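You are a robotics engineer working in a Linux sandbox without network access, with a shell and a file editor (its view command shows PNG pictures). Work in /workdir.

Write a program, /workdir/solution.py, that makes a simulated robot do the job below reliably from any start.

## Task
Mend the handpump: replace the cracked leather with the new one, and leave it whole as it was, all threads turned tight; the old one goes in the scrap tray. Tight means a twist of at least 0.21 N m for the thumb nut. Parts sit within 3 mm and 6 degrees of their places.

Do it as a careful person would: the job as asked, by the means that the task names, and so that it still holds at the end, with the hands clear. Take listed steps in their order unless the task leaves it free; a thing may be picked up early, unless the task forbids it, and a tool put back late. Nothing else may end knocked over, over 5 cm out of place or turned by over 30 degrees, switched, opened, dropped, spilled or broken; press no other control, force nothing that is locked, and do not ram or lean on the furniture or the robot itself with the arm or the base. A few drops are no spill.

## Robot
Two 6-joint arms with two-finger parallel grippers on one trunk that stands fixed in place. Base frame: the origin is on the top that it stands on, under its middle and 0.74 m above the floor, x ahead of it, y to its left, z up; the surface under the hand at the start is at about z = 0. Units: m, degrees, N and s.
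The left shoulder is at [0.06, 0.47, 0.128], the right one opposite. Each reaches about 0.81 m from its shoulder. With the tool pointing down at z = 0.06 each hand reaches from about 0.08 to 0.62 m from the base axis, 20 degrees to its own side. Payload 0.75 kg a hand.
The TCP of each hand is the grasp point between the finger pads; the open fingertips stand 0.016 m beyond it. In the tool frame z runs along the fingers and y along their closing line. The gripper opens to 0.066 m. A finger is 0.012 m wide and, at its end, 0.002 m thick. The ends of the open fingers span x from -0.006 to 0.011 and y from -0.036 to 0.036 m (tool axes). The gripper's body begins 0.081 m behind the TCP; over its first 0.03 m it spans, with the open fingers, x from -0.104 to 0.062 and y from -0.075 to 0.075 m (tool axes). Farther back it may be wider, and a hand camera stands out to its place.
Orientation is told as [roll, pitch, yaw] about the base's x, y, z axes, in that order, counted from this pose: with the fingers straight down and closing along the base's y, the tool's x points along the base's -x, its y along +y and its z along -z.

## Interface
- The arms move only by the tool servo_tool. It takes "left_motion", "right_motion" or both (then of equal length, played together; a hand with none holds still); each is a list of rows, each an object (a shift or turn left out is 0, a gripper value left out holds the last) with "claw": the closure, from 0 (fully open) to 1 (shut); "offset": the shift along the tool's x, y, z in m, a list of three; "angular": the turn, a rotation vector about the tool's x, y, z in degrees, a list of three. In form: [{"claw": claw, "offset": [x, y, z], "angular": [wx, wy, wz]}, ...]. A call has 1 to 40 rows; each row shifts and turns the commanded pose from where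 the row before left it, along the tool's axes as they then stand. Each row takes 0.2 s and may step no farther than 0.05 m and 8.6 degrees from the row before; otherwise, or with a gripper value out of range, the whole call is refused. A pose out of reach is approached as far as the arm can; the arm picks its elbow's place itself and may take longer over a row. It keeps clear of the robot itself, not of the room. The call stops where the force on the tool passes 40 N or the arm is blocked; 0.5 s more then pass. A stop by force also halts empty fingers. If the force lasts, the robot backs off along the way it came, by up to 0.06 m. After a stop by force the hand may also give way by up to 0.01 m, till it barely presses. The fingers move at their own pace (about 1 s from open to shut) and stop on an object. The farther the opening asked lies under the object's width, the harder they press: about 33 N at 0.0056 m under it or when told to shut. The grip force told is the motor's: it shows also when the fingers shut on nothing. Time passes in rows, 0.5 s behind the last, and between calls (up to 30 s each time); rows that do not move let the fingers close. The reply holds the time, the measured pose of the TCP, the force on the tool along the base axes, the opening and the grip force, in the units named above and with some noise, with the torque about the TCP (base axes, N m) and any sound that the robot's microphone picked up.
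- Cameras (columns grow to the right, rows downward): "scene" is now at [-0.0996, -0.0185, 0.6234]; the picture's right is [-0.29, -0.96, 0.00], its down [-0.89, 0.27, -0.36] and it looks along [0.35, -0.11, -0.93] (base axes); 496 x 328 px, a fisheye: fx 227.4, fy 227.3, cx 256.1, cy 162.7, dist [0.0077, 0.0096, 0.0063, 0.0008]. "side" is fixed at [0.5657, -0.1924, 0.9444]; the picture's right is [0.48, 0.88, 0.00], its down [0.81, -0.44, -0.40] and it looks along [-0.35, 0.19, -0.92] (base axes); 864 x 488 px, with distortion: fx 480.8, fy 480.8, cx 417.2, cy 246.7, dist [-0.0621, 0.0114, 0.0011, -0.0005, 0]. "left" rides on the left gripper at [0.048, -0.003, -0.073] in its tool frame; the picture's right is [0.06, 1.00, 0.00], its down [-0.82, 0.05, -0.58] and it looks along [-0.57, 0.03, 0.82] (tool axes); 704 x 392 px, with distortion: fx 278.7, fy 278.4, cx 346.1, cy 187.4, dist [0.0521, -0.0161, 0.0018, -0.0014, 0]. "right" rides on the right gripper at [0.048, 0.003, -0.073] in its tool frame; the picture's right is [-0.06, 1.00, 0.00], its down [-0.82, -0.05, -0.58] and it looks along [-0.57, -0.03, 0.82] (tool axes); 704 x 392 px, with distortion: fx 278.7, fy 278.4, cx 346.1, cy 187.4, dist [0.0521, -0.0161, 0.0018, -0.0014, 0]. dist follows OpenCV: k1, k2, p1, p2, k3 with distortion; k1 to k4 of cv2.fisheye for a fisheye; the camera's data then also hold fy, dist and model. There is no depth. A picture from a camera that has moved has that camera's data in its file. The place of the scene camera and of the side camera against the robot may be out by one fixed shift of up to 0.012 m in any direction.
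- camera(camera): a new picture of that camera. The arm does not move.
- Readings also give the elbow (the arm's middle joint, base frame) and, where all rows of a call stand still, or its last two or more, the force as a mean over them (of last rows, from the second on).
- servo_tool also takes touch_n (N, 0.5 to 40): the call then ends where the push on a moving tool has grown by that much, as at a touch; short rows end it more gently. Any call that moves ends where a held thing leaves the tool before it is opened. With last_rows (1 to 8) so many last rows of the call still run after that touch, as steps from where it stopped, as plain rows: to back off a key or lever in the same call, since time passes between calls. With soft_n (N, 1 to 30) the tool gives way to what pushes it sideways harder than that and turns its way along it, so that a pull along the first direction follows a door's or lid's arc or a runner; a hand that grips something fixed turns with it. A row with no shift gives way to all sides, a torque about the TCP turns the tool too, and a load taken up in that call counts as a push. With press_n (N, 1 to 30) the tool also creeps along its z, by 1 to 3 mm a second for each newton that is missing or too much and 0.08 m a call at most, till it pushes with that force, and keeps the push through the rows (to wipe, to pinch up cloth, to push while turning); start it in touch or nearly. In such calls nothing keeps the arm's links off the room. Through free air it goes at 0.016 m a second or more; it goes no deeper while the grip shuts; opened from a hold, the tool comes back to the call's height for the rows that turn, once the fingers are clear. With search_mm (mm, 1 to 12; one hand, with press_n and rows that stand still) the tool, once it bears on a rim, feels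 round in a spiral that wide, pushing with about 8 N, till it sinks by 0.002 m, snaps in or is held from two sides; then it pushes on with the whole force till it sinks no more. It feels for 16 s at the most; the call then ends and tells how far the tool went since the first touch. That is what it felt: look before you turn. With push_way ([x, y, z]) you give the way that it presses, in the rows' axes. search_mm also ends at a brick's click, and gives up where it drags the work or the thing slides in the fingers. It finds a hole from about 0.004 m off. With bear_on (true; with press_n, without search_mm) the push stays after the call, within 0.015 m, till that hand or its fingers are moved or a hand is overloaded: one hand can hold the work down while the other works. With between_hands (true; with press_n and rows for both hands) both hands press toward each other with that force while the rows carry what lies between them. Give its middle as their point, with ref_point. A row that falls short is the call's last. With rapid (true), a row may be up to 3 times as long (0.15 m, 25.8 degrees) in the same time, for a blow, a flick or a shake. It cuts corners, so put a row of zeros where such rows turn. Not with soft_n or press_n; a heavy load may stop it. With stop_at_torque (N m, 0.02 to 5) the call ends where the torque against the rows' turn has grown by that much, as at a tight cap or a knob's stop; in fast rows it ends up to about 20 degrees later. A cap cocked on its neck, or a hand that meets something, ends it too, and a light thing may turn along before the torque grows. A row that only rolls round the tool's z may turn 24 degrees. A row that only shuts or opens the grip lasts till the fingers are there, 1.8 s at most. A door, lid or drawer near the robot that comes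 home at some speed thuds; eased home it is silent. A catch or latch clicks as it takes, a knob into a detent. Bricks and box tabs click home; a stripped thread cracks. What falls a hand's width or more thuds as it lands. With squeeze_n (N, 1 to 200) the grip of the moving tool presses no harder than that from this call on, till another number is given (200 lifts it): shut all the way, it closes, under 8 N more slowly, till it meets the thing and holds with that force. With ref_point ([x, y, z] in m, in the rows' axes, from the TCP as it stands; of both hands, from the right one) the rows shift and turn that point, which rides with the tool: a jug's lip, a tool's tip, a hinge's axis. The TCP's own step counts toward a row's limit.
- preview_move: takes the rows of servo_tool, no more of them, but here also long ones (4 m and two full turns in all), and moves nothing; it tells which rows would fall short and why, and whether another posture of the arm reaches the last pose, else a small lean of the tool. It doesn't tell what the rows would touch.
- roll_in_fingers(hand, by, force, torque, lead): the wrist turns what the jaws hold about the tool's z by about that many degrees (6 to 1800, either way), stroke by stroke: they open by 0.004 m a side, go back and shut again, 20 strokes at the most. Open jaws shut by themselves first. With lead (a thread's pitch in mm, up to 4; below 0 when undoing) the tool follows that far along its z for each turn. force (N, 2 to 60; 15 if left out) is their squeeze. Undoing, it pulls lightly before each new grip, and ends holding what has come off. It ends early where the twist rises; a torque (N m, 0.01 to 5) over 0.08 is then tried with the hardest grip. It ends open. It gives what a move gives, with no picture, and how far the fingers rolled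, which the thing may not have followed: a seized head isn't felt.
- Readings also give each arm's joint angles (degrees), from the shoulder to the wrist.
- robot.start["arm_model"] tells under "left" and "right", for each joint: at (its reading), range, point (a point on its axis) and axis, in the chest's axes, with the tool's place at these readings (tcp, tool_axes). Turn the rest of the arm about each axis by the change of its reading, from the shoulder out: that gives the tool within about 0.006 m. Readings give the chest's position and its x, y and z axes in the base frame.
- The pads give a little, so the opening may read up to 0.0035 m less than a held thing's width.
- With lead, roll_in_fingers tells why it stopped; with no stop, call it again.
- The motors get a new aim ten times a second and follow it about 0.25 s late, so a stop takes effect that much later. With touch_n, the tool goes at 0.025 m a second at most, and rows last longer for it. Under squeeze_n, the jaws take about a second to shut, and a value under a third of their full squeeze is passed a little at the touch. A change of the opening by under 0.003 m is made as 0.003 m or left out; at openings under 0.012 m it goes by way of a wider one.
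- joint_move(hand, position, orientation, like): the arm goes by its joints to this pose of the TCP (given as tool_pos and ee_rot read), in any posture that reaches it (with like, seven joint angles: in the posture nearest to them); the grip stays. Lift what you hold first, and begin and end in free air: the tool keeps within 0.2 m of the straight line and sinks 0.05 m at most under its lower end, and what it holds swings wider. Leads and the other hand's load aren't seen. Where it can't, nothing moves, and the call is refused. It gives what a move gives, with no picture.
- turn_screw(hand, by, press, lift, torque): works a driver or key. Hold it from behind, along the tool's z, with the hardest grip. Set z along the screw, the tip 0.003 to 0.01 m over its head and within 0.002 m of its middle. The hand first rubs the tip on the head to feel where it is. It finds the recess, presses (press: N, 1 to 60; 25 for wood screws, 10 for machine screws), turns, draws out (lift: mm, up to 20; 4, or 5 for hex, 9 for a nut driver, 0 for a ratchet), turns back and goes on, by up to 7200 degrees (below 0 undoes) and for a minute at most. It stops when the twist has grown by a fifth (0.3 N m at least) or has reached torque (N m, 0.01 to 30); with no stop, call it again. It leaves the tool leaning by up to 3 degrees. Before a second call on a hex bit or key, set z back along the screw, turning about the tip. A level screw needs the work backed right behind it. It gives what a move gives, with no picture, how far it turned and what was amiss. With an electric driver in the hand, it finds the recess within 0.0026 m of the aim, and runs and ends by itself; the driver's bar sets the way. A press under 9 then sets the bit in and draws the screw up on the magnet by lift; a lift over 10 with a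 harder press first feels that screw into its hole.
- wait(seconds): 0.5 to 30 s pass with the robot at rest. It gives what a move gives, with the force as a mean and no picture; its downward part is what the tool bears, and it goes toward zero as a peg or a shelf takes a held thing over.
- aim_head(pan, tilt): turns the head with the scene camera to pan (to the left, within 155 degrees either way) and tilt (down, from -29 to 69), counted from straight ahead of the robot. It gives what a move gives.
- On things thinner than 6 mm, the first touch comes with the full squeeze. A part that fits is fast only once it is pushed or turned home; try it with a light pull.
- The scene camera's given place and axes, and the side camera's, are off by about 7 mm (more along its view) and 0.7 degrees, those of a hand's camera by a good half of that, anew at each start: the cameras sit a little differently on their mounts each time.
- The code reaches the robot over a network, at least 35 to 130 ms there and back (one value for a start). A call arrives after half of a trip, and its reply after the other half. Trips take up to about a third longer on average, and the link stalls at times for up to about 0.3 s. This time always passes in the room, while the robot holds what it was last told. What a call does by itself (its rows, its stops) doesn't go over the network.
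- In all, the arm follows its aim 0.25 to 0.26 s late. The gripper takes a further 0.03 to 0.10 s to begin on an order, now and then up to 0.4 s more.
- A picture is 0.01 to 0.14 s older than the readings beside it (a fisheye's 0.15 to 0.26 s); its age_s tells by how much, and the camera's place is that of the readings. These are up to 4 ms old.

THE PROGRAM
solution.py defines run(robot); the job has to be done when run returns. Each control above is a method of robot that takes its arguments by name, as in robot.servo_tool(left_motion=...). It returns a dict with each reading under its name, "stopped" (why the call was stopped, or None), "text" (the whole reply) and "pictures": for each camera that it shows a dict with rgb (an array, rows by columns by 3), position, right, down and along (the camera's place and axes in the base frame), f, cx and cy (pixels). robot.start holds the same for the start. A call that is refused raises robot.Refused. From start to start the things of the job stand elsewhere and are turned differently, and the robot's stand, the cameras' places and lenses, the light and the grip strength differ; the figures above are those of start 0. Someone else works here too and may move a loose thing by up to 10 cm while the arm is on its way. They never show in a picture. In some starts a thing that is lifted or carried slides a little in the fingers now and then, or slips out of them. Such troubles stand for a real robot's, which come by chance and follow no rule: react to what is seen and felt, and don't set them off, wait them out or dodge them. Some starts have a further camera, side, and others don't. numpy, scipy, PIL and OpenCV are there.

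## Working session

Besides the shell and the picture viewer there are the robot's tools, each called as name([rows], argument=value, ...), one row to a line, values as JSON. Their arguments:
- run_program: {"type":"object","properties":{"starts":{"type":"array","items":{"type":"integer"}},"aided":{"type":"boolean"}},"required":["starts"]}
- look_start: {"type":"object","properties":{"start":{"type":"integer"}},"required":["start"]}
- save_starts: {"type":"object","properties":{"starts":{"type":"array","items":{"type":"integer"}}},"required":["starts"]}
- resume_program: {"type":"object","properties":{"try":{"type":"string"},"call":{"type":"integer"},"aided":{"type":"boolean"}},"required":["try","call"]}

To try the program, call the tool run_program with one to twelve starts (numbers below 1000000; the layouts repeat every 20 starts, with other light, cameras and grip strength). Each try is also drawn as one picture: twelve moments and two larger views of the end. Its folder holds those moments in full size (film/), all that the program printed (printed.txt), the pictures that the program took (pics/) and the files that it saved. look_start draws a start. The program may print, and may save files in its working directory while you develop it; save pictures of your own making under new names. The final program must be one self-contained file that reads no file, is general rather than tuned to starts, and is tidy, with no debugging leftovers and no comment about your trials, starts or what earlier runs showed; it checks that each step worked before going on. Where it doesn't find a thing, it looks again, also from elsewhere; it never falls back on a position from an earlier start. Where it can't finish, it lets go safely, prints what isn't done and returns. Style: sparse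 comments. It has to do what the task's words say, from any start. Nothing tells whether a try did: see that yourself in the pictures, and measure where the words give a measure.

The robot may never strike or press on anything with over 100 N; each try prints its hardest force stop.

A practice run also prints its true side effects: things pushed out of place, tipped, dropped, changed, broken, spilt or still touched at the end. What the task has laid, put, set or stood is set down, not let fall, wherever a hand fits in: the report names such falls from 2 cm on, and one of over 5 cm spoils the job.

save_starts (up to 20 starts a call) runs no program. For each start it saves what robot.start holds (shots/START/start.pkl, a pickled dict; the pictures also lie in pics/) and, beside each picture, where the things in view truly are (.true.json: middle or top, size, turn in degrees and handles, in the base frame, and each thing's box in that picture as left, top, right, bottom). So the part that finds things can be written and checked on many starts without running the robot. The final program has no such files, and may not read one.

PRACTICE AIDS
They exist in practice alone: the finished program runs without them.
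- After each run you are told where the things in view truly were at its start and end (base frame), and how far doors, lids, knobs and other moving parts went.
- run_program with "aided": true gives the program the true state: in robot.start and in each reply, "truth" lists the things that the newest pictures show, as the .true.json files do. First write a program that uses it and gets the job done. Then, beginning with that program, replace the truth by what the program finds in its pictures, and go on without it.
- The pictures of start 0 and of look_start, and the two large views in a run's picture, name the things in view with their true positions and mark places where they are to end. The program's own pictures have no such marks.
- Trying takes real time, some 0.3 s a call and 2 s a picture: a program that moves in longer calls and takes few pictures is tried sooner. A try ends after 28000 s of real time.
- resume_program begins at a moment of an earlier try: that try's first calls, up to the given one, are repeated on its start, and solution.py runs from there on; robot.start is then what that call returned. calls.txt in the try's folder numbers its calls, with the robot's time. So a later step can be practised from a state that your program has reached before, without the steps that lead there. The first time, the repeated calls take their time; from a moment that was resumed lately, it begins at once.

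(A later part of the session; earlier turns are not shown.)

```bash
cd /workdir && ls && wc -l src/*.py dev/* && cat dev/mk.sh && cat src/a_base.py src/b_world.py
```

```text
__pycache__
dev
pics
runs
shots
solution.py
src
src_bak3
start0
tmp
    91 src/a_base.py
   271 src/b_vis.py
   119 src/b_world.py
    94 src/b_xfind.py
    62 src/c_kin.py
   314 src/d_rig.py
   141 src/e_space.py
   261 src/f_bench.py
   405 src/g_job.py
    82 dev/a_old.py
    30 dev/ba0.py
    15 dev/c1.py
    18 dev/c10.py
    19 dev/c11.py
    32 dev/c12.py
    32 dev/c13.py
    17 dev/c14.py
    14 dev/c15.py
     8 dev/c16.py
    11 dev/c2.py
    30 dev/c3.py
    55 dev/c4.py
    15 dev/c5.py
    55 dev/c6.py
    13 dev/c7.py
    22 dev/c8.py
    37 dev/c9.py
    72 dev/calib.py
    22 dev/common.py
    83 dev/dbg.py
    12 dev/draw.py
    37 dev/e1.py
    22 dev/e10.py
    32 dev/e2.py
    40 dev/e3.py
    25 dev/e4.py
    49 dev/e5.py
    39 dev/e6.py
    20 dev/e7.py
    23 dev/e8.py
    18 dev/e9.py
     5 dev/ed.py
    22 dev/fake.py
    20 dev/kin.py
    58 dev/lib.py
     2 dev/mk.sh
    15 dev/mont.py
    10 dev/nh.py
    15 dev/p.py
    14 dev/pics.py
    14 dev/plot.py
    12 dev/replay.py
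    17 dev/sum.py
    26 dev/t1.py
     5 dev/t2.py
    21 dev/t3.py
    14 dev/t4.py
     3 dev/tr.sh
     9 dev/tw.py
   290 dev/vis0.py
    49 dev/x0.py
    27 dev/x1.py
  3405 total
#!/bin/bash
cd /workdir; cat src/[a-z]_*.py "$@" > solution.py; python3 -m py_compile solution.py
"""Mends the handpump: strips it, changes the leather and builds it up again.

The arms are soft and their readings are off, so every grip and every fit is steered by the hand's
camera: a solid model of the pump and its parts is fitted to the edges in the picture.
"""
import collections
import contextlib
import copy
import itertools

import cv2
import numpy as np
from scipy.sparse.csgraph import dijkstra
from scipy.spatial import cKDTree
from scipy.spatial.transform import Rotation

X, Y, Z = np.eye(3)
DOWN = np.diag([-1.0, 1.0, -1.0])
HANDS = ('left', 'right')


class Trouble(Exception):
    """A step that could not be done."""


# ---------------------------------------------------------------- poses (4 x 4, metres, degrees)

def rot(vector):
    return Rotation.from_rotvec(np.radians(vector)).as_matrix()


def rotvec(matrix):
    return np.degrees(Rotation.from_matrix(matrix[:3, :3]).as_rotvec())


def pose(place=(0, 0, 0), turn=np.eye(3)):
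    out = np.eye(4)
    out[:3, :3], out[:3, 3] = turn[:3, :3], place
    return out


def inv(frame):
    return pose(-frame[:3, :3].T @ frame[:3, 3], frame[:3, :3].T)


def apply(frame, points):
    return np.asarray(points, float) @ frame[:3, :3].T + frame[:3, 3]


def shifted(frame, shift):
    return pose(frame[:3, 3] + shift, frame)


def nudged(frame, step):
    """The frame shifted by step[:3] and turned about its own origin by step[3:], in the outer axes."""
    return pose(frame[:3, 3] + step[:3], rot(step[3:]) @ frame[:3, :3])


def gap(goal, frame):
    return np.r_[goal[:3, 3] - frame[:3, 3], rotvec(goal[:3, :3] @ frame[:3, :3].T)]


def norm(vector):
    return float(np.linalg.norm(vector))


def unit(vectors):
    return vectors / np.maximum(np.linalg.norm(vectors, axis=-1, keepdims=True), 1e-12)


def tilt(frame):
    return float(np.degrees(np.arccos(min(1.0, abs(frame[2, 2])))))


def upright(frame):
    """The frame with its z set straight up by the least turn."""
    return pose(frame[:3, 3], Rotation.align_vectors([Z], [frame[:3, 2]])[0].as_matrix() @ frame[:3, :3])


def heading(vector):
    return float(np.degrees(np.arctan2(vector[1], vector[0])))


def wrap(angle):
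    return (angle + 180) % 360 - 180


def spread(shift, turn):
    """Covariance of a pose from deviations in mm and degrees, each one number or three."""
    return np.diag(np.r_[np.ones(3) * shift / 1000, np.ones(3) * turn] ** 2)



# ---------------------------------------------------------------- shapes of the things
# The pump's frame: on the table under the valve's pin, x away from the spout, y along the studs.
# Each part's frame is the middle of its underside.

STUD_Y, STUD_TOP, PIN_TOP, SEAT_TOP, BARREL_FOOT, FLANGE_TOP = 0.064, 0.159, 0.064, 0.042, 0.030, 0.142
LEATHER_HEIGHT, NUT_HEIGHT, HANDLE_HEIGHT, PEG_SHOULDER, TRAY_FLOOR = 0.005, 0.016, 0.1397, 0.020, 0.004
FLANGE_HEIGHT, THREAD, PITCH, STROKE, FINGERTIP, WALL_X = 0.1028, 0.008, 0.00125, 0.04, 0.0166, 0.39


def lozenge(middle, end):
    """Outline of a flange: a round middle and a round ear at each stud."""
    bend = np.arcsin((middle - end) / STUD_Y)
    arcs = [(middle, 0, -bend, bend), (end, STUD_Y, bend, np.pi - bend),
            (middle, 0, np.pi - bend, np.pi + bend), (end, -STUD_Y, np.pi + bend, 2 * np.pi - bend)]
    return np.array([(radius * np.cos(a), y + radius * np.sin(a))
                     for radius, y, first, last in arcs for a in np.linspace(first, last, 11 if y else 6)])


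def disc(radius, z0, z1, colour, edges='tbs', at=(0, 0), **more):
    return Solid(circle(radius, *at, 36 if radius > 0.006 else 16), z0, z1, colour, edges, **more)


def dot(radius, z, colour, at=(0, 0)):
    return disc(radius, z, z + 1e-4, colour, 't', at)


def rod(radius, z0, z1, tip, colour, tip_colour, at=(0, 0)):
    return [disc(radius, z0, z1 - 0.002, colour, 's', at),
            disc(radius, z1 - 0.002, z1, tip_colour, 't', at, top=circle(tip, *at, 16))]


def level(height):
    """The frame for a solid that lies along x."""
    return pose(height * Z, rot(90 * Y))


def block(x0, x1, y, z0, z1):
    return Solid(box(x0, x1, -y, y), z0, z1, 'finger', '')


def finger_shape(opening):
    solids = []
    for side in (-1, 1):
        def section(x0, x1, y0, y1):
            return box(x0, x1, *sorted((side * (opening / 2 + y0), side * (opening / 2 + y1))))
        waist = section(-0.0173, 0.0181, 0.0043, 0.0222)
        solids += [Solid(waist, -0.03, FINGERTIP, 'finger', 'ts', top=section(-0.0013, 0.0087, 0, 0.0018)),
                   Solid(section(-0.03, 0.026, 0.007, 0.03), -0.085, -0.03, 'finger', '', top=waist),
                   Solid(section(0.01, 0.032, 0.005, 0.028), -0.068, -0.05, 'finger', '')]
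    return solids


def barrel_shape(stroke):
    return [disc(0.029, 0, FLANGE_HEIGHT, 'red', 's'),
            Solid(lozenge(0.0307, 0.0146), FLANGE_HEIGHT, 0.1114, 'red'),
            *(dot(0.0051, 0.1114, 'hole', at) for at in STUDS),
            disc(0.008, -0.058, -0.025, 'red', 's', frame=level(0.0836)),
            disc(0.009, 0.06, 0.088, 'red', '', (-0.066, 0)),
            disc(0.0095, 0.1114, 0.12, 'brass', ''),
            disc(0.003, 0.12, HANDLE_HEIGHT + stroke, 'steel', ''),
            disc(0.0091, -0.0315, 0.0315, 'wood', 's', frame=level(HANDLE_HEIGHT + stroke))]


def leather_shape(colour):
    return [disc(0.022, 0, LEATHER_HEIGHT, colour, 't'), dot(0.0036, LEATHER_HEIGHT, 'bore')]


def moved(solids, frame):
    """The solids as they lie in the frame's outer frame."""
    out = [copy.copy(solid) for solid in solids]
    for solid in out:
        solid.low, solid.high = apply(frame, solid.low), apply(frame, solid.high)
        solid.along, solid.normals = solid.along @ frame[:3, :3].T, solid.normals @ frame[:3, :3].T
        solid.offsets = solid.offsets + solid.normals @ frame[:3, 3]
    return out


def skin(solids):
    """Points all over the solids' faces."""
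    points = []
    for solid in solids:
        run = np.r_[0, np.cumsum(np.linalg.norm(solid.along, axis=1))]
        height = norm(solid.high[0] - solid.low[0])
        pitch = np.clip(run[-1] / 40, 0.003, 0.016)
        index = np.interp(np.arange(0, run[-1], pitch), run, np.arange(len(run)))
        rings = [solid.at(index, index * 0 + share) for share in np.linspace(0, 1, int(height / max(pitch, 0.006)) + 2)]
        middle = solid.high.mean(0)
        shares = np.arange(0, 1, max(pitch, 0.006) / np.linalg.norm(solid.high - middle, axis=1).max())
        points += rings + [middle + (rings[-1] - middle) * share for share in shares]
    points = np.vstack(points)
    return points[np.unique(np.round(points / 0.003), axis=0, return_index=True)[1]]


STUDS = (0, STUD_Y), (0, -STUD_Y)
BASE = [Solid(box(-0.0797, 0.0596, -0.1096, 0.1096), 0.001, 0.0172, 'wood'),
        Solid([(-0.0748, 0), (-0.0627, -0.0095), (-0.0627, 0.0095)], 0.0172, 0.0173, 'paint', 't'),
        Solid(lozenge(0.0398, 0.0148), 0.019, 0.0292, 'iron'),
        disc(0.036, 0.0292, 0.034, 'iron', ''),
        disc(0.017, 0.0292, SEAT_TOP, 'brass', 't', side='shade'),
        *(dot(0.0033, SEAT_TOP, 'bore', apply(pose(turn=rot((30 + 60 * k) * Z)), 0.0095 * X)[:2]) for k in range(6)),
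        *rod(0.0028, SEAT_TOP, PIN_TOP, 0.0017, 'knurl', 'brass'),
        *(solid for at in STUDS for solid in rod(0.0037, 0.0292, STUD_TOP, 0.0029, 'steel', 'thread', at))]
NUT = [disc(0.0148, 0, NUT_HEIGHT, 'brass', 'ts', side='knurl'), dot(0.0043, NUT_HEIGHT, 'bore')]
WEIGHT = [disc(0.016, 0, 0.007, 'brass', 't', side='shade'), disc(0.009, 0.007, 0.024, 'brass', 'ts', side='knurl'),
          dot(0.0034, 0.024, 'bore')]
PEG_BOARD = [Solid(box(-0.03, 0.03, -0.028, 0.028), 0, 0.0084, 'wood'), disc(0.008, 0.0084, PEG_SHOULDER, 'wood', ''),
             disc(0.003, PEG_SHOULDER, 0.024, 'wood', '')]
TRAY = [Solid(box(-0.051, 0.051, -0.04, 0.04), 0, TRAY_FLOOR, 'tin', 't'),
        *(Solid(box(-length, length, width - 0.0025, width), 0, 0.025, 'tin', 't', frame=pose(turn=rot(angle * Z)))
          for length, width, angles in ((0.05, 0.044, (0, 180)), (0.039, 0.0547, (90, 270))) for angle in angles)]
LEAFLET = [Solid(box(-0.094, 0.096, -0.21, 0.21), 0, 0.275, 'paper', top=box(0.016, 0.018, -0.21, 0.21))]
HAND = [block(-0.03, 0.032, 0.076, -0.125, -0.079), block(-0.065, -0.03, 0.02, -0.135, -0.095),
        block(-0.11, -0.055, 0.023, -0.14, -0.09), block(-0.03, 0.04, 0.035, -0.225, -0.125),
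        block(0.03, 0.064, 0.018, -0.09, -0.057)]
FOREARM = [block(-0.04, 0.04, 0.04, -0.03, 0.32)]
TRUNK = [disc(0.045, 0, 0.03, 'finger'), disc(0.025, 0, 0.4, 'finger', top=circle(0.025, -0.08)),
         *(disc(radius, 0, 0.11, 'finger', at=(x, y)) for radius, x in ((0.11, 0.06), (0.09, -0.08)) for y in (-0.47, 0.47))]
```

```bash
cd /workdir && cat src/b_vis.py src/b_xfind.py
```

```text
# ---------------------------------------------------------------- solids

COLOURS = {'table': (100, 130, 165), 'wood': (210, 160, 100), 'red': (160, 45, 38), 'iron': (58, 56, 56),
           'brass': (175, 130, 40), 'knurl': (100, 63, 18), 'shade': (45, 36, 15), 'bore': (50, 35, 20),
           'steel': (105, 100, 98), 'thread': (150, 145, 140), 'hole': (70, 50, 55), 'paint': (65, 55, 42),
           'leather': (215, 140, 70), 'cracked': (66, 62, 58), 'tin': (118, 128, 142), 'paper': (230, 225, 210),
           'finger': (35, 35, 36)}


class Solid:
    """A convex outline drawn out along z, to `top` if it tapers. `edges` names those to fit: top, bottom, sides."""

    def __init__(self, outline, z0, z1, colour, edges='tbs', frame=np.eye(4), side=None, top=None):
        count = len(outline)
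        self.edges = edges
        self.low = apply(frame, np.c_[outline, np.full(count, z0)])
        self.high = apply(frame, np.c_[outline if top is None else top, np.full(count, z1)])
        self.colours = np.array([COLOURS[side or colour], COLOURS[colour]], float)
        self.along = np.roll(self.low, -1, 0) - self.low
        self.normals = np.vstack([unit(np.cross(self.along, self.high - self.low)), -frame[:3, 2], frame[:3, 2]])
        self.offsets = (self.normals * np.vstack([self.low, self.low[0], self.high[0]])).sum(1)

    def hit(self, eye, rays):
        """Distance along each ray to the solid (inf for a miss), and whether it meets an end face."""
        speed = rays @ self.normals.T
        reach = (self.offsets - self.normals @ eye) / np.where(np.abs(speed) < 1e-9, 1e-9, speed)
        enter = np.where(speed < 0, reach, -np.inf)
        near, far = enter.max(1), np.where(speed >= 0, reach, np.inf).min(1)
        return np.where((near <= far) & (near > 0), near, np.inf), enter.argmax(1) >= len(self.low)

    def at(self, index, height):
        corner = np.floor(index).astype(int)
        part, height = (index - corner)[:, None], height[:, None]
        first, second = (self.low[k] * (1 - height) + self.high[k] * height for k in (corner, (corner + 1) % len(self.low)))
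        return first * (1 - part) + second * part

    def samples(self, eye, pitch):
        """Places (outline index, height) and directions of points on the edges that may show from eye."""
        facing = self.normals @ eye > self.offsets
        front = facing[:-2]
        pitch *= norm(eye - (self.low + self.high).mean(0) / 2)
        found = [np.zeros((0, 5))]
        for height, name, ring in ((1, 't', self.high), (0, 'b', self.low)):
            if name in self.edges:
                run = np.r_[0, np.cumsum(np.linalg.norm(np.roll(ring, -1, 0) - ring, axis=1))]
                count = int(np.clip(run[-1] / pitch, 10, 160))
                index = np.interp((np.arange(count) + 0.5) / count * run[-1], run, np.arange(len(run)))
                index = index[front[index.astype(int)] | facing[height - 2]]
                found.append(np.c_[index, index * 0 + height, unit(self.along[index.astype(int)])])
        if 's' in self.edges:
            for corner in np.flatnonzero(front != np.roll(front, 1)):
                way = self.high[corner] - self.low[corner]
                count = min(int(norm(way) / pitch), 40)
                heights = (np.arange(count) + 0.5) / max(count, 1)
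                found.append(np.c_[np.full(count, corner), heights, np.tile(unit(way), (count, 1))])
        found = np.vstack(found)
        return found[:, 0], found[:, 1], found[:, 2:]


def circle(radius, x=0.0, y=0.0, count=36):
    angle = np.arange(count) * 2 * np.pi / count
    radius /= np.sqrt(np.cos(np.pi / count))
    return np.c_[x + radius * np.cos(angle), y + radius * np.sin(angle)]


def box(x0, x1, y0, y1):
    return [(x0, y0), (x1, y0), (x1, y1), (x0, y1)]


# ---------------------------------------------------------------- pictures

class Picture:
    def __init__(self, shot):
        axes = np.array([shot['right'], shot['down'], shot['along']], float).T
        self.told = pose(shot['position'], Rotation.from_matrix(axes).as_matrix())
        self.rgb = np.asarray(shot['rgb'])[..., :3]
        self.focal = np.array([shot['f'], shot.get('fy', shot['f'])])
        self.centre = np.array([shot['cx'], shot['cy']])
        self.dist = np.r_[np.asarray(shot.get('dist', []), float), np.zeros(5)][:5]
        self.fisheye = shot.get('model') == 'fisheye'
        self.size = np.array(self.rgb.shape[1::-1])
        smooth = cv2.GaussianBlur(self.rgb.astype(np.float32), (0, 0), 0.7)
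        self.smooth = smooth * np.float32(125 / np.percentile(smooth.mean(2), 75))

    def bend(self, flat):
        square = (flat ** 2).sum(-1, keepdims=True)
        if self.fisheye:
            angle = np.arctan(np.sqrt(square))
            return unit(flat) * angle * np.polyval([*self.dist[3::-1], 1], angle ** 2)
        k1, k2, p1, p2, k3 = self.dist
        skew = np.array([p2, p1])
        capped = np.minimum(square, 3.0)
        return flat * (1 + capped * (k1 + capped * (k2 + capped * k3)) + 2 * (flat @ skew)[..., None]) + capped * skew

    def pixels(self, points):
        """Pixels of points given in the camera's frame."""
        return self.bend(points[..., :2] / np.maximum(points[..., 2:], 1e-3)) * self.focal + self.centre

    def rays(self, pixels):
        bent = (np.asarray(pixels, float) - self.centre) / self.focal
        if self.fisheye:
            size = angle = np.linalg.norm(bent, axis=-1, keepdims=True)
            for _ in range(8):
                angle = size / np.polyval([*self.dist[3::-1], 1], angle ** 2)
            return np.concatenate([unit(bent) * np.sin(angle), np.cos(angle)], -1)
        flat = bent
        for _ in range(6):
            flat = flat + bent - self.bend(flat)
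        return unit(np.concatenate([flat, np.ones_like(flat[..., :1])], -1))

    def inside(self, pixels, margin=3):
        return ((pixels > margin) & (pixels < self.size - 1 - margin)).all(-1)

    def colour(self, pixels):
        pixels = np.asarray(pixels, np.float32)
        return cv2.remap(self.smooth, pixels[..., 0], pixels[..., 1], cv2.INTER_LINEAR, borderMode=cv2.BORDER_REPLICATE)


def cast(bodies, rays):
    """Depth, colour and number of the first solid that each ray meets. bodies: (solids, pose in the camera)."""
    depth, which = np.full(len(rays), np.inf), np.full(len(rays), -1)
    colour = np.tile(np.array(COLOURS['table'], float), (len(rays), 1))
    number = 0
    for solids, frame in bodies:
        eye, local = inv(frame)[:3, 3], rays @ frame[:3, :3]
        for solid in solids:
            reach, end = solid.hit(eye, local)
            nearer = reach < depth
            depth[nearer], which[nearer], colour[nearer] = reach[nearer], number, solid.colours[end[nearer].astype(int)]
            number += 1
    return depth, colour, which


class Edges:
    """The points on a body's edges that show in a picture, with the change of colour to expect across each."""

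    def __init__(self, picture, solids, frame, others, spacing=4.0):
        eye = inv(frame)[:3, 3]
        rows = [np.zeros((0, 9))]
        for number, solid in enumerate(solids):
            index, height, way = solid.samples(eye, spacing / picture.focal[0])
            rows.append(np.c_[solid.at(index, height), way, index * 0 + number, index, height])
        rows = np.vstack(rows)
        seen = apply(frame, rows[:, :3])
        keep = picture.inside(picture.pixels(seen)) & (seen[:, 2] > 0.02)
        rows, seen = rows[keep], seen[keep]
        pixels = picture.pixels(seen)
        along = unit(picture.pixels(apply(frame, rows[:, :3] + 1e-4 * rows[:, 3:6])) - pixels)
        normals = along[:, ::-1] * [1, -1]
        rays = picture.rays(np.vstack([pixels - 1.2 * normals, pixels + 1.2 * normals]))
        depth, colour, which = (np.array(np.split(a, 2)) for a in cast([(solids, frame)] + others, rays))
        own = which == rows[:, 6]
        clear = own | (depth > np.linalg.norm(seen, axis=1) - 0.004)
        keep = own.any(0) & clear.all(0)
        self.points, self.normals, self.rows = rows[keep, :3], normals[keep], rows[keep, 6:]
        self.change = (colour[1] - colour[0])[keep]
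        self.signed = np.linalg.norm(self.change, axis=1) > 45

    def profiles(self, picture, pixels, reach):
        """Edge strength along each normal, from -reach to reach in half pixels."""
        steps = np.arange(-2 * reach - 1, 2 * reach + 2) / 2
        spots = pixels[:, None] + steps[:, None] * self.normals[:, None]
        side = self.normals[:, None, ::-1] * [1, -1]
        colour = sum(picture.colour(spots + k * side) for k in (-1, 0, 1)) / 3
        slope = colour[:, 2:] - colour[:, :-2]
        signed = np.maximum((slope * unit(self.change)[:, None]).sum(-1), 0)
        strength = np.where(self.signed[:, None], signed, 0.6 * np.linalg.norm(slope, axis=-1))
        return strength * picture.inside(spots[:, 1:-1], 0)

    def match(self, picture, pixels, reach):
        """Offset to the best edge near each point, and its weight."""
        strength = self.profiles(picture, pixels, reach)
        steps = np.arange(-2 * reach, 2 * reach + 1) / 2
        peaks = (strength[:, 1:-1] >= strength[:, 2:]) & (strength[:, 1:-1] > strength[:, :-2])
        score = peaks * strength[:, 1:-1] * np.exp(-0.5 * (steps[1:-1] / (0.7 * reach)) ** 2)
        best, rows = score.argmax(1) + 1, np.arange(len(pixels))
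        before, top, after = (strength[rows, best + k] for k in (-1, 0, 1))
        offset = steps[best] + 0.25 * np.clip((after - before) / np.maximum(2 * top - before - after, 1e-6), -2, 2)
        return offset, (score.max(1) > 0) * np.clip((top - 4) / 12, 0, 1)


class Fit:
    """Fits an unknown pose so that a body's edges fall on the picture's.

    `frame` is the first guess and `cover` the covariance of its error (see nudged). place(frame) gives
    the body's pose in the camera, others(frame) the other bodies there. `support` is the share of the
    edges that were met, `count` their number.
    """

    def __init__(self, picture, solids, frame, cover, place, others):
        self.picture, self.solids, self.place, self.others = picture, solids, place, others
        self.start, self.root = frame, np.linalg.cholesky(cover)
        self.frame, self.cover, self.support, self.count, self.surprise = frame, cover, 0.0, 0, 0.0
        results = [result for result in map(self.refine, self.guesses()) if result]
        if results:
            _, step, known, self.support, self.count = max(results, key=lambda result: result[0])
            self.frame, self.surprise = self.at(step), norm(step)
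            self.cover = self.root @ np.linalg.inv(known) @ self.root.T

    def at(self, step):
        return nudged(self.start, self.root @ step)

    def linear(self, edges, step):
        def pixels(at):
            return self.picture.pixels(apply(self.place(self.at(at)), edges.points))
        now = pixels(step)
        return now, np.stack([(pixels(step + 0.01 * axis) - now) / 0.01 for axis in np.eye(6)], -1)

    def find_edges(self, step, spacing=4.0):
        return Edges(self.picture, self.solids, self.place(self.at(step)), self.others(self.at(step)), spacing)

    def guesses(self):
        """Likely steps, from a random search that narrows down on ever sharper edge profiles."""
        rng = np.random.default_rng(0)
        edges = self.find_edges(np.zeros(6), 6.0)
        if len(edges.points) < 8:
            return []
        pixels, slope = self.linear(edges, np.zeros(6))
        wide = float(np.median(np.linalg.norm(slope, axis=(1, 2))))
        if wide < 1.5:
            return [np.zeros(6)]
        dx, dy = (cv2.Sobel(self.picture.smooth, cv2.CV_32F, *k, scale=1 / 8) for k in ((1, 0), (0, 1)))
        ways = np.round(np.arctan2(edges.normals[:, 1], edges.normals[:, 0]) / (np.pi / 8)).astype(int) % 8
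        both = np.sqrt((dx ** 2 + dy ** 2).sum(-1))
        maps = []
        for way in np.arange(8) * np.pi / 8:
            across = np.linalg.norm(dx * np.float32(np.cos(way)) + dy * np.float32(np.sin(way)), axis=-1)
            maps.append((across / (both + 1e-3)) ** 8 * np.clip((both - 3) / 15, 0, 1))
        steps = rng.normal(size=(3000, 6)) * 1.2
        blur = max(wide / 5, 1.5)
        for _ in range(7):
            soft = np.array([cv2.GaussianBlur(m, (0, 0), blur) - cv2.GaussianBlur(m, (0, 0), 3 * blur) for m in maps]) * blur
            spots = np.round(pixels + np.einsum('nij,kj->kni', slope, steps, optimize=True)).astype(int)
            u, v = np.clip(spots[..., 0], 0, soft.shape[2] - 1), np.clip(spots[..., 1], 0, soft.shape[1] - 1)
            score = soft[ways, v, u].mean(1) - 0.004 * (steps ** 2).sum(1)
            order = np.argsort(-score)
            best = []
            for k in order[:400]:
                if all(np.abs(spots[k] - spots[j]).mean() > 1.2 * blur for j in best):
                    best.append(k)
                    if len(best) == 12:
                        break
            best = steps[best]
            if blur <= 1.5:
                break
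            flat = np.einsum('nij,ni->nj', slope, edges.normals)
            cover = np.linalg.inv(flat.T @ flat / len(flat) / (1.3 * blur) ** 2 + np.eye(6) * 2)
            steps = np.repeat(best, 150, 0) + rng.multivariate_normal(np.zeros(6), cover / 2, 150 * len(best))
            blur = max(blur * 0.6, 1.5)
        return [np.zeros(6)] + list(best[:3])

    def refine(self, step):
        for reach, fresh in ((6, True), (4, False), (3, True), (2, False), (2, False)):
            if fresh:
                edges = self.find_edges(step)
                if len(edges.points) < 8:
                    return None
            pixels, slope = self.linear(edges, step)
            offset, weight = edges.match(self.picture, pixels, reach)
            slope = np.einsum('nij,ni->nj', slope, edges.normals)
            change = np.zeros(6)
            for _ in range(6):
                robust = weight / (1 + ((offset - slope @ change) / (0.25 * reach)) ** 2) ** 2
                known = (slope.T * robust) @ slope / 1.5 ** 2 + np.eye(6)
                change = np.linalg.solve(known, (slope.T * robust) @ offset / 1.5 ** 2 - step)
            step = step + change
        good = weight * np.exp(-0.5 * ((offset - slope @ change) / 0.7) ** 2)
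        support = float(np.average(good, weights=edges.signed + 0.02))
        return good.sum() - 0.3 * len(good) - 0.5 * step @ step, step, known, support, int(good.sum())



# ---------------------------------------------------------------- finding things by their colours

TABLE, RED, WARM, GREY, PALE = range(5)
UNSEEN = 0.6, 0.1, 0.1, 0.1, 0.1


def tones(colours):
    """How much each colour is the table's, red, warm (wood, brass, leather), grey and pale, each from 0 to 1."""
    def above(value, edge, width):
        return np.clip((value - edge) / width + 0.5, 0, 1)
    r, g, b = np.moveaxis(np.asarray(colours, np.float32) + 5, -1, 0)
    cool = (b - r) / (r + g + b)
    table, hot = above(cool, 0.1, 0.05), above(-cool, 0.1, 0.07)
    red, plain = hot * above((r - g) / (r - b + 1e-3), 0.8, 0.15), 1 - table - hot
    return np.stack([table, red, hot - red, 0.99 * plain, plain * above(g, 140, 40)], -1)


def corners(solids):
    return np.vstack([ring for solid in solids for ring in (solid.low, solid.high)])


def marks(solids, eye, pitch):
    """Points that show from the eye on a thing and on the table at its foot, and the tone to expect at each."""
    shadow = corners(solids)
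    shadow = eye + (shadow - eye) * eye[2] / np.maximum(eye[2] - shadow[:, 2:], 0.3 * eye[2])
    spans = [np.arange(np.floor(low / pitch) - 3, np.ceil(high / pitch) + 4) * pitch
             for low, high in zip(shadow.min(0)[:2], shadow.max(0)[:2])]
    grid = np.stack(np.meshgrid(*spans, [0]), -1)[:, :, 0]
    points = grid.reshape(-1, 3)
    rays = unit(points - eye)
    depth, colour, which = cast([(solids, pose(-eye))], rays)
    hit = which >= 0
    points[hit] = eye + rays[hit] * depth[hit, None]
    from_any, from_foot = (cv2.distanceTransform(np.uint8(~part).reshape(grid.shape[:2]), cv2.DIST_L2, 3).ravel()
                           for part in (hit, hit & (points[:, 2] < 0.07)))
    keep = hit | ((from_any > 1.2) & (from_foot < 3))
    return points[keep], tones(colour[keep]).argmax(1)


class TopView:
    """A picture's tones laid out over the table, within `reach` of a place. Known bodies are left out."""

    def __init__(self, picture, camera, middle, reach, cell, known=()):
        self.picture, self.camera, self.middle, self.cell = picture, camera, np.r_[middle[:2], 0], cell
        steps = np.arange(-reach, reach, cell)
        self.grid = np.stack(np.meshgrid(steps, steps, [0]), -1)[:, :, 0] + self.middle
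        self.layers, colours = {}, picture.smooth
        bluish = colours[colours[..., 2] > 1.1 * colours[..., 0] + 5]
        if len(bluish) > 0.02 * picture.size.prod():
            colours = colours * np.median(unit(np.array(COLOURS['table'])) / unit(bluish + 1), 0)
        self.tones = tones(colours)
        hidden = np.zeros(colours.shape[:2], np.uint8)
        for solids, frame in known:
            for solid in solids:
                seen = apply(frame, skin([solid]))
                seen = seen[seen[:, 2] > 0.3 * np.linalg.norm(seen, axis=1)]
                if len(seen):
                    cv2.fillConvexPoly(hidden, cv2.convexHull(picture.pixels(seen).astype(np.int32)), 1)
        self.tones[cv2.dilate(hidden, np.ones((3, 3))) > 0] = UNSEEN

    def layer(self, tone, height):
        if (tone, height) not in self.layers:
            pixels = self.picture.pixels(apply(inv(self.camera), self.grid + height * Z)).astype(np.float32)
            self.layers[tone, height] = cv2.remap(self.tones[..., tone].copy(), pixels, None, cv2.INTER_LINEAR, borderValue=UNSEEN[tone])
        return self.layers[tone, height]

    def score(self, solids, pitch):
        points, expected = marks(solids, self.camera[:3, 3] - self.middle, pitch)
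        heights, counts = np.round(points[:, 2] / 0.015) * 0.015, np.bincount(expected)
        weights = counts[expected] ** -0.5 / np.sqrt(counts).sum()
        cells = np.round(points[:, :2] / self.cell).astype(int)
        half, score = np.abs(cells).max(), 0
        for tone, height in set(zip(expected, heights)):
            chosen, kernel = (expected == tone) & (heights == height), np.zeros((2 * half + 1,) * 2, np.float32)
            np.add.at(kernel, tuple(cells[chosen].T[::-1] + half), weights[chosen])
            score += cv2.filter2D(self.layer(tone, height), -1, kernel, borderType=cv2.BORDER_CONSTANT)
        return score

    def find(self, solids, stances):
        """The three best places for a thing on the table in one of these stances, each with its score from 0 to 1."""
        size = np.ptp(corners(solids)[:, :2], axis=0).min()
        scores = np.array([self.score(moved(solids, stance), max(size / 12, self.cell)) for stance in stances])
        best, found = scores.max(0), []
        for _ in range(3):
            row, column = np.unravel_index(best.argmax(), best.shape)
            found.append((float(best[row, column]), shifted(stances[scores[:, row, column].argmax()], self.grid[row, column])))
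            best[np.linalg.norm(self.grid - self.grid[row, column], axis=-1) < 0.7 * size] = 0
        return found


def headings(first, last, step):
    return [pose(turn=rot(angle * Z)) for angle in range(first, last, step)]
```

```bash
cd /workdir && cat src/c_kin.py src/d_rig.py
```

```text
# ---------------------------------------------------------------- the arm's joints

LINKS = np.array([(0, 0, 0), (0, 0, 0), (0.0595, 0, 0.3), (0, 0, 0.2), (0, 0, 0.1), (0, 0, 0.1048), (0, 0, 0.095)])
MASSES = ((1, (0.02, 0, 0.2), 0.8), (2, (0, 0, 0.1), 0.32), (3, (0, 0, 0.05), 0.41), (4, (0, 0, 0.04), 0.11), (5, (-0.015, 0, 0), 0.6))


def spin(axis, angle):
    c, s = np.cos(np.radians(angle)), np.sin(np.radians(angle))
    return np.array([[c, 0, s], [0, 1, 0], [-s, 0, c]] if axis == 'y' else [[c, -s, 0], [s, c, 0], [0, 0, 1]])


class Chain:
    def __init__(self, start, hand):
        model = start['arm_model'][hand]
        self.shoulder = np.add(start['chest position'], model['point'][1])
        self.sense = np.sign(model['axis'][0][2])
        self.limits = np.delete(model['range'], 2, 0).T

    def frames(self, joints):
        """The frames of the six links and of the tool."""
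        frame, out = pose(self.shoulder), []
        for link, axis, angle in zip(LINKS, 'zyyzyzz', [*joints, 0]):
            frame = frame @ pose(link, spin(axis, angle * self.sense if axis == 'z' else angle))
            out.append(frame)
        return out

    def axes(self, frames):
        return np.array([f[:3, 1] if axis == 'y' else f[:3, 2] * self.sense for f, axis in zip(frames, 'zyyzyz')])

    def jacobian(self, frames):
        """How the tool moves for each degree of each joint."""
        axes = self.axes(frames)
        return np.c_[np.radians(np.cross(axes, frames[6][:3, 3] - [f[:3, 3] for f in frames[:6]])), axes].T

    def loads(self, frames):
        """The torque of the arm's weight at each joint."""
        places = np.array([apply(frames[link], place) for link, place, _ in MASSES])
        forces = np.array([-9.81 * mass * Z for _, _, mass in MASSES])
        return np.array([np.cross(places[max(k - 1, 0):] - frames[k][:3, 3], forces[max(k - 1, 0):]).sum(0) @ axis
                         for k, axis in enumerate(self.axes(frames))])

    def solve(self, tool, near):
        """The joint angles for a tool pose that lie nearest to `near`, or None out of reach."""
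        wrist = apply(tool, [0, 0, -LINKS[5:, 2].sum()]) - self.shoulder
        upper, fore, length = norm(LINKS[2]), LINKS[3:5, 2].sum(), norm(wrist)
        if not 0.1 < length < upper + fore - 1e-5:
            return None
        crank = np.degrees(np.arctan2(LINKS[2, 0], LINKS[2, 2]))
        bend = np.degrees(np.arccos((length ** 2 - upper ** 2 - fore ** 2) / (2 * upper * fore)))
        rise = np.degrees(np.arccos((length ** 2 + upper ** 2 - fore ** 2) / (2 * upper * length)))
        swing, lift = heading(wrist), np.degrees(np.arccos(wrist[2] / length)) - rise - crank
        rest = (spin('z', swing) @ spin('y', lift + bend + crank)).T @ tool[:3, :3]
        roll, pitch, twist = heading(rest[:2, 2]), np.degrees(np.arccos(np.clip(rest[2, 2], -1, 1))), heading(rest[2, :2] * [-1, 1])
        options = [np.array([swing * self.sense, lift, bend + crank, (roll + flip) * self.sense, pitch * sign, (twist + flip) * self.sense])
                   for flip, sign in ((0, 1), (180, -1))]
        return min((near + wrap(option - near) for option in options), key=lambda joints: np.abs(joints - near)[3:5].sum())

    def room(self, joints):
        """Degrees left to the end of a joint, the stretched elbow, the straight wrist or the hand's bracket meeting the forearm."""
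        return min((joints - self.limits[0]).min(), (self.limits[1] - joints).min(), joints[2] - 20, joints[4] - 10,
                   max(101 - joints[4], 135 - abs(joints[5])))


# ---------------------------------------------------------------- the robot, and where its hands truly are

FULL_OPENING = 0.066
SOFTNESS = np.array([0, 0.2, 0.145, 0.7, 0.7, 0])  # how far a joint sags from its aim for each N m
DRAG = np.array([0.1, 0.95, 0.33, 0.1, 0.15, 0.12])  # how far a joint that has slid trails its aim
JUMP = np.array([0.12, 0.24, 0.18, 0.3, 0.3, 0.3])  # the least that a sticking joint moves
LEVERS = np.array([8.0, 8.0, 6.0, 3.5, 3.5, 0.8])  # mm at the fingers for each degree
NEUTRAL = np.array([0.0, 0, 60, 0, 90, 0])
SHOULDER, WRIST = np.eye(6)[[1, 5]]
ARM_DOUBT = np.r_[1.2, 1.0, 1.0, 2.5, 2.5, 2.5, 0.003, 0.003, 0.004, 0.3, 0.3, 0.3, 0.1, 0.1, [0.001] * 3, [0.15] * 3]
DOUBT = np.r_[0.015, 0.015, 2.0, ARM_DOUBT, ARM_DOUBT]
OFFSETS, MOUNT, SAG, REST = slice(0, 6), slice(6, 12), slice(12, 14), slice(14, 20)


class Rig:
    """Keeps a Kalman filter over the pump's place and each arm's errors, fed by the fits of the pictures.

    An arm's errors: an offset of each joint, the camera's seat on the hand, the sag of shoulder and
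    elbow under load, and a rest that holds only near the present pose. Poses are in the pump's frame.
    """

    def __init__(self, robot):
        self.robot, self.reply = robot, robot.start
        self.state, self.cover = np.zeros(len(DOUBT)), np.diag(DOUBT ** 2)
        self.arms = [Arm(self, hand, 3 + k * len(ARM_DOUBT)) for k, hand in enumerate(HANDS)]
        for arm in self.arms:
            arm.errors[SAG] = 0.03, 0.2

    def call(self, name, **arguments):
        try:
            reply = getattr(self.robot, name)(**arguments)
        except self.robot.Refused as refusal:
            raise Trouble(f'the robot refused a call ({refusal})')
        if 'left_tool_pos' in reply:
            self.reply = reply
            for arm in self.arms:
                arm.read(arm.told(reply))
        return reply

    def picture(self, camera):
        return Picture(self.call('camera', camera=camera)['pictures'][camera])

    def base(self):
        """The robot's base frame."""
        return inv(pose((*self.state[:2], 0), spin('z', self.state[2])))

    def learn(self, predict, fit_with, accept):
        """Fits the pose that predict() gives from the state, and takes the result in if it is accepted."""
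        frame, slope = predict(), np.zeros((6, len(self.state)))
        for k, step in enumerate(0.01 * DOUBT):
            self.state[k] += step
            slope[:, k] = gap(predict(), frame) / step
            self.state[k] -= step
        cover = slope @ self.cover @ slope.T
        fit = fit_with(frame, cover)
        if not accept(fit):
            return False
        gain = self.cover @ slope.T @ np.linalg.inv(cover)
        self.state += gain @ gap(fit.frame, frame)
        self.cover -= gain @ (cover - fit.cover) @ gain.T
        self.cover = (self.cover + self.cover.T) / 2
        return True


class Arm:
    def __init__(self, rig, hand, first):
        self.rig, self.hand, self.chain = rig, hand, Chain(rig.reply, hand)
        self.span = slice(first, first + len(ARM_DOUBT))
        self.seat, self.held = None, None
        self.bias, self.drag = np.zeros(6), DRAG
        self.read(self.told(rig.reply))
        self.restart()
        self.seen_at = self.joints
        self.home = self.chain.solve(pose((0.24, 0.42 * np.sign(self.chain.shoulder[1]), 0.32), DOWN), NEUTRAL)

    @property
    def errors(self):
        return self.rig.state[self.span]

    @property
    def opening(self):
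        return self.rig.reply[self.hand + '_grip_width']

    @property
    def force(self):
        """The upward force on the tool and its load."""
        return self.rig.reply[self.hand + '_wrist_force'][2] + self.burden

    @property
    def torque(self):
        """The twist against turning clockwise."""
        return self.rig.reply[self.hand + '_ft_torque'][2]

    @property
    def burden(self):
        return self.held.weight if self.held else 0

    def told(self, reply):
        turn = Rotation.from_euler('xyz', reply[self.hand + '_ee_rot'], degrees=True).as_matrix()
        return pose(reply[self.hand + '_tool_pos'], turn @ DOWN)

    def read(self, tool):
        near = np.delete(self.rig.reply[self.hand + '_joint angles'], 2)
        joints = self.chain.solve(tool, near)
        self.joints = near if joints is None else joints
        self.load = self.torques(self.joints)[1:3]

    def torques(self, joints):
        frames = self.chain.frames(joints)
        return self.chain.loads(frames) - self.burden * np.degrees(self.chain.jacobian(frames)[2])

    def bend(self):
        return self.errors[OFFSETS] + np.r_[0, self.errors[SAG] * self.load, 0, 0, 0]

    def frames(self, joints):
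        """Where the links and the tool truly are at these readings."""
        frames = self.chain.frames(joints + self.bend())
        return self.rig.base() @ np.array(frames[:6] + [nudged(frames[6], self.errors[REST])])

    def tool(self):
        return self.frames(self.joints)[6]

    def mount(self):
        return nudged(self.seat, self.errors[MOUNT])

    def camera(self):
        return self.tool() @ self.mount()

    def joints_for(self, tool, near=NEUTRAL):
        """The readings at which the tool truly is at that pose, or None."""
        bend = self.bend()
        joints = self.chain.solve(nudged(inv(self.rig.base()) @ tool, -self.errors[REST]), near + bend)
        return None if joints is None else joints - bend

    def forget(self):
        """Lets the local rest of the error fade by how far the arm went since its last picture."""
        share = np.exp(-(0.02 + norm((self.joints - self.seen_at) * LEVERS) / 80))
        rest = np.arange(self.span.start, self.span.stop)[REST]
        self.rig.state[rest] *= share
        self.rig.cover[rest] *= share
        self.rig.cover[:, rest] *= share
        self.rig.cover[rest, rest] += (1 - share ** 2) * ARM_DOUBT[REST] ** 2
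        self.seen_at = self.joints

    def picture(self):
        picture = self.rig.picture(self.hand)
        if self.seat is None:
            self.seat = inv(self.told(self.rig.reply)) @ picture.told
        self.read(picture.told @ inv(self.seat))
        self.forget()
        return picture

    def send(self, aims, rest=0, **options):
        """Commands a chain of joint aims, one row each, then some still rows. Tells what stopped it, if anything."""
        tools = [self.chain.frames(joints)[6] for joints in [self.aim] + aims]
        steps = [inv(a) @ b for a, b in zip(tools, tools[1:])] + [np.eye(4)] * rest
        rows = [{'offset': step[:3, 3].tolist(), 'angular': rotvec(step).tolist()} for step in steps]
        for first in range(0, len(rows), 40):
            reply = self.rig.call('servo_tool', **{self.hand + '_motion': rows[first:first + 40]}, **options)
            self.aim = aims[min(first + 40, len(aims)) - 1]
            stop = reply['stopped'] or ('out of reach' in reply['text'] and 'out of reach')
            if stop:
                self.restart()
            self.check_grip()
            if stop:
                return stop
        return None

    def check_grip(self):
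        if self.held and self.opening < 0.4 * self.held.grip.width:
            thing = self.let_go()
            thing.lost = True
            raise Trouble(f'the {thing.name} slipped out of the fingers')

    def restart(self):
        """After a stop the robot holds the tool where it is."""
        self.aim = self.holding_aim(self.joints)

    def holding_aim(self, joints):
        return joints + self.bias - SOFTNESS * self.torques(joints)

    def anchor(self):
        """In free air, sets the robot's commanded pose outright, since rows only shift it and it drifts."""
        aim = self.holding_aim(self.joints)
        tool = self.chain.frames(aim)[6]
        angles = Rotation.from_matrix(tool[:3, :3] @ DOWN).as_euler('xyz', degrees=True)
        with contextlib.suppress(Trouble):
            self.rig.call('joint_move', hand=self.hand, position=tool[:3, 3].tolist(), orientation=angles.tolist(),
                          like=np.insert(aim, 2, 0).tolist())
            self.aim = aim
        self.check_grip()

    def follow(self, path, rest=1, free=True):
        """Goes along joint readings, aiming each joint ahead by its sag and friction.

        In free air the lag that is left at the end corrects both, and nothing may stop the arm.
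        """
        aims, joints, start, way = [], self.joints, self.joints, np.zeros(6)
        for point in path:
            going = np.abs(point - joints) > 0.3 * JUMP
            way, joints = np.where(going, np.sign(point - joints), way), np.where(going, point, joints)
            aims.append(self.holding_aim(joints) + way * self.drag)
        if len(path) == 1:
            aims[0] += way * np.maximum(0.3 * JUMP - way * (aims[0] - self.aim), 0)
        stop = self.send(aims, rest)
        if free:
            if stop:
                raise Trouble(f'the {self.hand} arm was stopped ({stop})')
            lag = self.aim - self.holding_aim(self.joints)
            slid = (way != 0) & (np.abs(self.joints - start) > 0.5 * JUMP)
            excess = np.where(slid, lag - way * self.drag, lag - np.clip(lag, -self.drag - JUMP, self.drag + JUMP))
            self.bias = self.bias + 0.45 * excess
            self.drag = np.clip(self.drag + 0.25 * way * excess, 0.4 * DRAG, 1.8 * DRAG)
        return stop

    def move(self, goal, pace=0.01, rest=1, free=True):
        """Goes straight to a pose."""
        start, path = self.tool(), [self.joints]
        way = gap(goal, start)
        count = int(np.ceil(max(norm(way[:3]) / pace, norm(way[3:]) / 5, 1)))
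        for k in range(count):
            path.append(self.joints_for(nudged(start, way * (k + 1) / count), path[-1]))
            if path[-1] is None or self.chain.room(path[-1]) < 0:
                raise Trouble(f'the {self.hand} arm does not reach far enough')
        return self.follow(path[1:], rest, free)

    def settle(self, goal, side=0.6, height=1.5, turn=0.8, point=(0, 0, 0), tries=12):
        """Brings a point of the tool to where it is at the goal pose, within so many mm and degrees.

        Each try moves those joints whose jumps are likely to leave the least error.
        """
        if norm(gap(goal, self.tool()) / [0.004, 0.004, 0.004, 3, 3, 3]) > 1:
            self.move(goal)
        scale = 1 / np.array([side / 1000, side / 1000, height / 1000, turn, turn, turn])
        for attempt in range(tries):
            frames = self.frames(self.joints)
            frames[6] = frames[6] @ pose(point)
            miss = gap(goal @ pose(point), frames[6]) * scale
            if max(norm(miss[:2]), abs(miss[2]), norm(miss[3:])) < 1 + 0.05 * attempt:
                return
            slope, options = self.chain.jacobian(frames) * scale[:, None], []
            for chosen in np.array(list(itertools.product((0, 1), repeat=6)))[1:]:
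                move = np.linalg.lstsq(slope * chosen, miss, rcond=1e-4)[0]
                move = chosen * np.sign(move) * np.clip(np.abs(move), JUMP, 4)
                options.append((norm(miss - slope @ move) ** 2 + norm(slope * chosen * 0.4 * JUMP) ** 2, move))
            move = min(options, key=lambda option: option[0])[1]
            count = int(max(np.abs(move * LEVERS).max() / 10, np.abs(move).sum() / 5)) + 1
            self.follow([self.joints + move * (k + 1) / count for k in range(count)])

    def push(self, goal, step=0.002, force=10):
        """Goes straight up or down to a pose in short steps, unless something holds it back. Tells how far it stays from it."""
        left = goal[2, 3] - self.tool()[2, 3]
        way, left = np.sign(left), abs(left)
        short = left
        for _ in range(int(left / step) + 10):
            short = max(min(short, left) - step, left - 0.014)
            stop = self.move(shifted(goal, -way * short * Z), step / 2, rest=2, free=False)
            left = way * (goal[2, 3] - self.tool()[2, 3])
            if stop or left < 0.0005 or -way * self.force > force:
                break
        return left

    def raised(self, goal, height):
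        """The pose from which the shoulder alone brings the tool down by this height to the goal."""
        joints = self.joints_for(goal, self.joints)
        if joints is None:
            raise Trouble(f'the {self.hand} arm does not reach far enough')
        return self.frames(joints + SHOULDER * height / self.chain.jacobian(self.frames(joints))[2, 1])[6]

    def dip(self, level):
        """Sinks to a level by the shoulder alone, so that the other joints stay as they stick."""
        first = max(self.aim[1], self.holding_aim(self.joints)[1] + self.drag[1] - 0.3)
        for aim in first + 0.2 * np.arange(1, 14):
            stop = self.send([self.aim + SHOULDER * (aim - self.aim[1])], 2)
            if stop or self.force > 10 or self.tool()[2, 3] < level:
                break

    def feel_in(self):
        """Presses lightly down and feels round until the held thing slides onto its pin."""
        self.rig.call('servo_tool', **{self.hand + '_motion': [{}, {}]}, press_n=8, search_mm=4, push_way=(-self.tool()[2, :3]).tolist())
        self.restart()
        self.check_grip()

    def rise(self, height):
        """Goes straight up or, where the arm is too short for that, lifts by the shoulder."""
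        top = self.joints_for(shifted(self.tool(), height * Z), self.joints)
        if top is not None and self.chain.room(top) > 2:
            return self.move(shifted(self.tool(), height * Z), 0.006, free=False)
        lift = SHOULDER * height / self.chain.jacobian(self.frames(self.joints))[2, 1]
        return self.follow([self.joints + lift * share for share in np.linspace(0.2, 1, 5)], free=False)

    def relax(self):
        self.follow([self.joints], free=False)

    def twist(self, angle, pace=20, **options):
        """Turns the last joint alone, until it stands so far clockwise."""
        way = WRIST * (angle * self.chain.sense - self.aim[5])
        count = int(abs(way[5]) / pace) + 1
        return self.send([self.aim + way * (k + 1) / count for k in range(count)], **options)

    def open(self, width, squeeze=200):
        claw = float(np.clip(1 - width / FULL_OPENING, 0, 1))
        if self.rig.call('servo_tool', **{self.hand + '_motion': [{'claw': claw}]}, squeeze_n=squeeze)['stopped']:
            self.restart()

    def hold(self, thing):
        thing.frame, thing.holder, thing.seated, self.held = inv(self.tool()) @ thing.frame, self, False, thing

    def let_go(self):
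        thing = self.held
        thing.frame, thing.holder, self.held = thing.pose, None, None
        return thing
```

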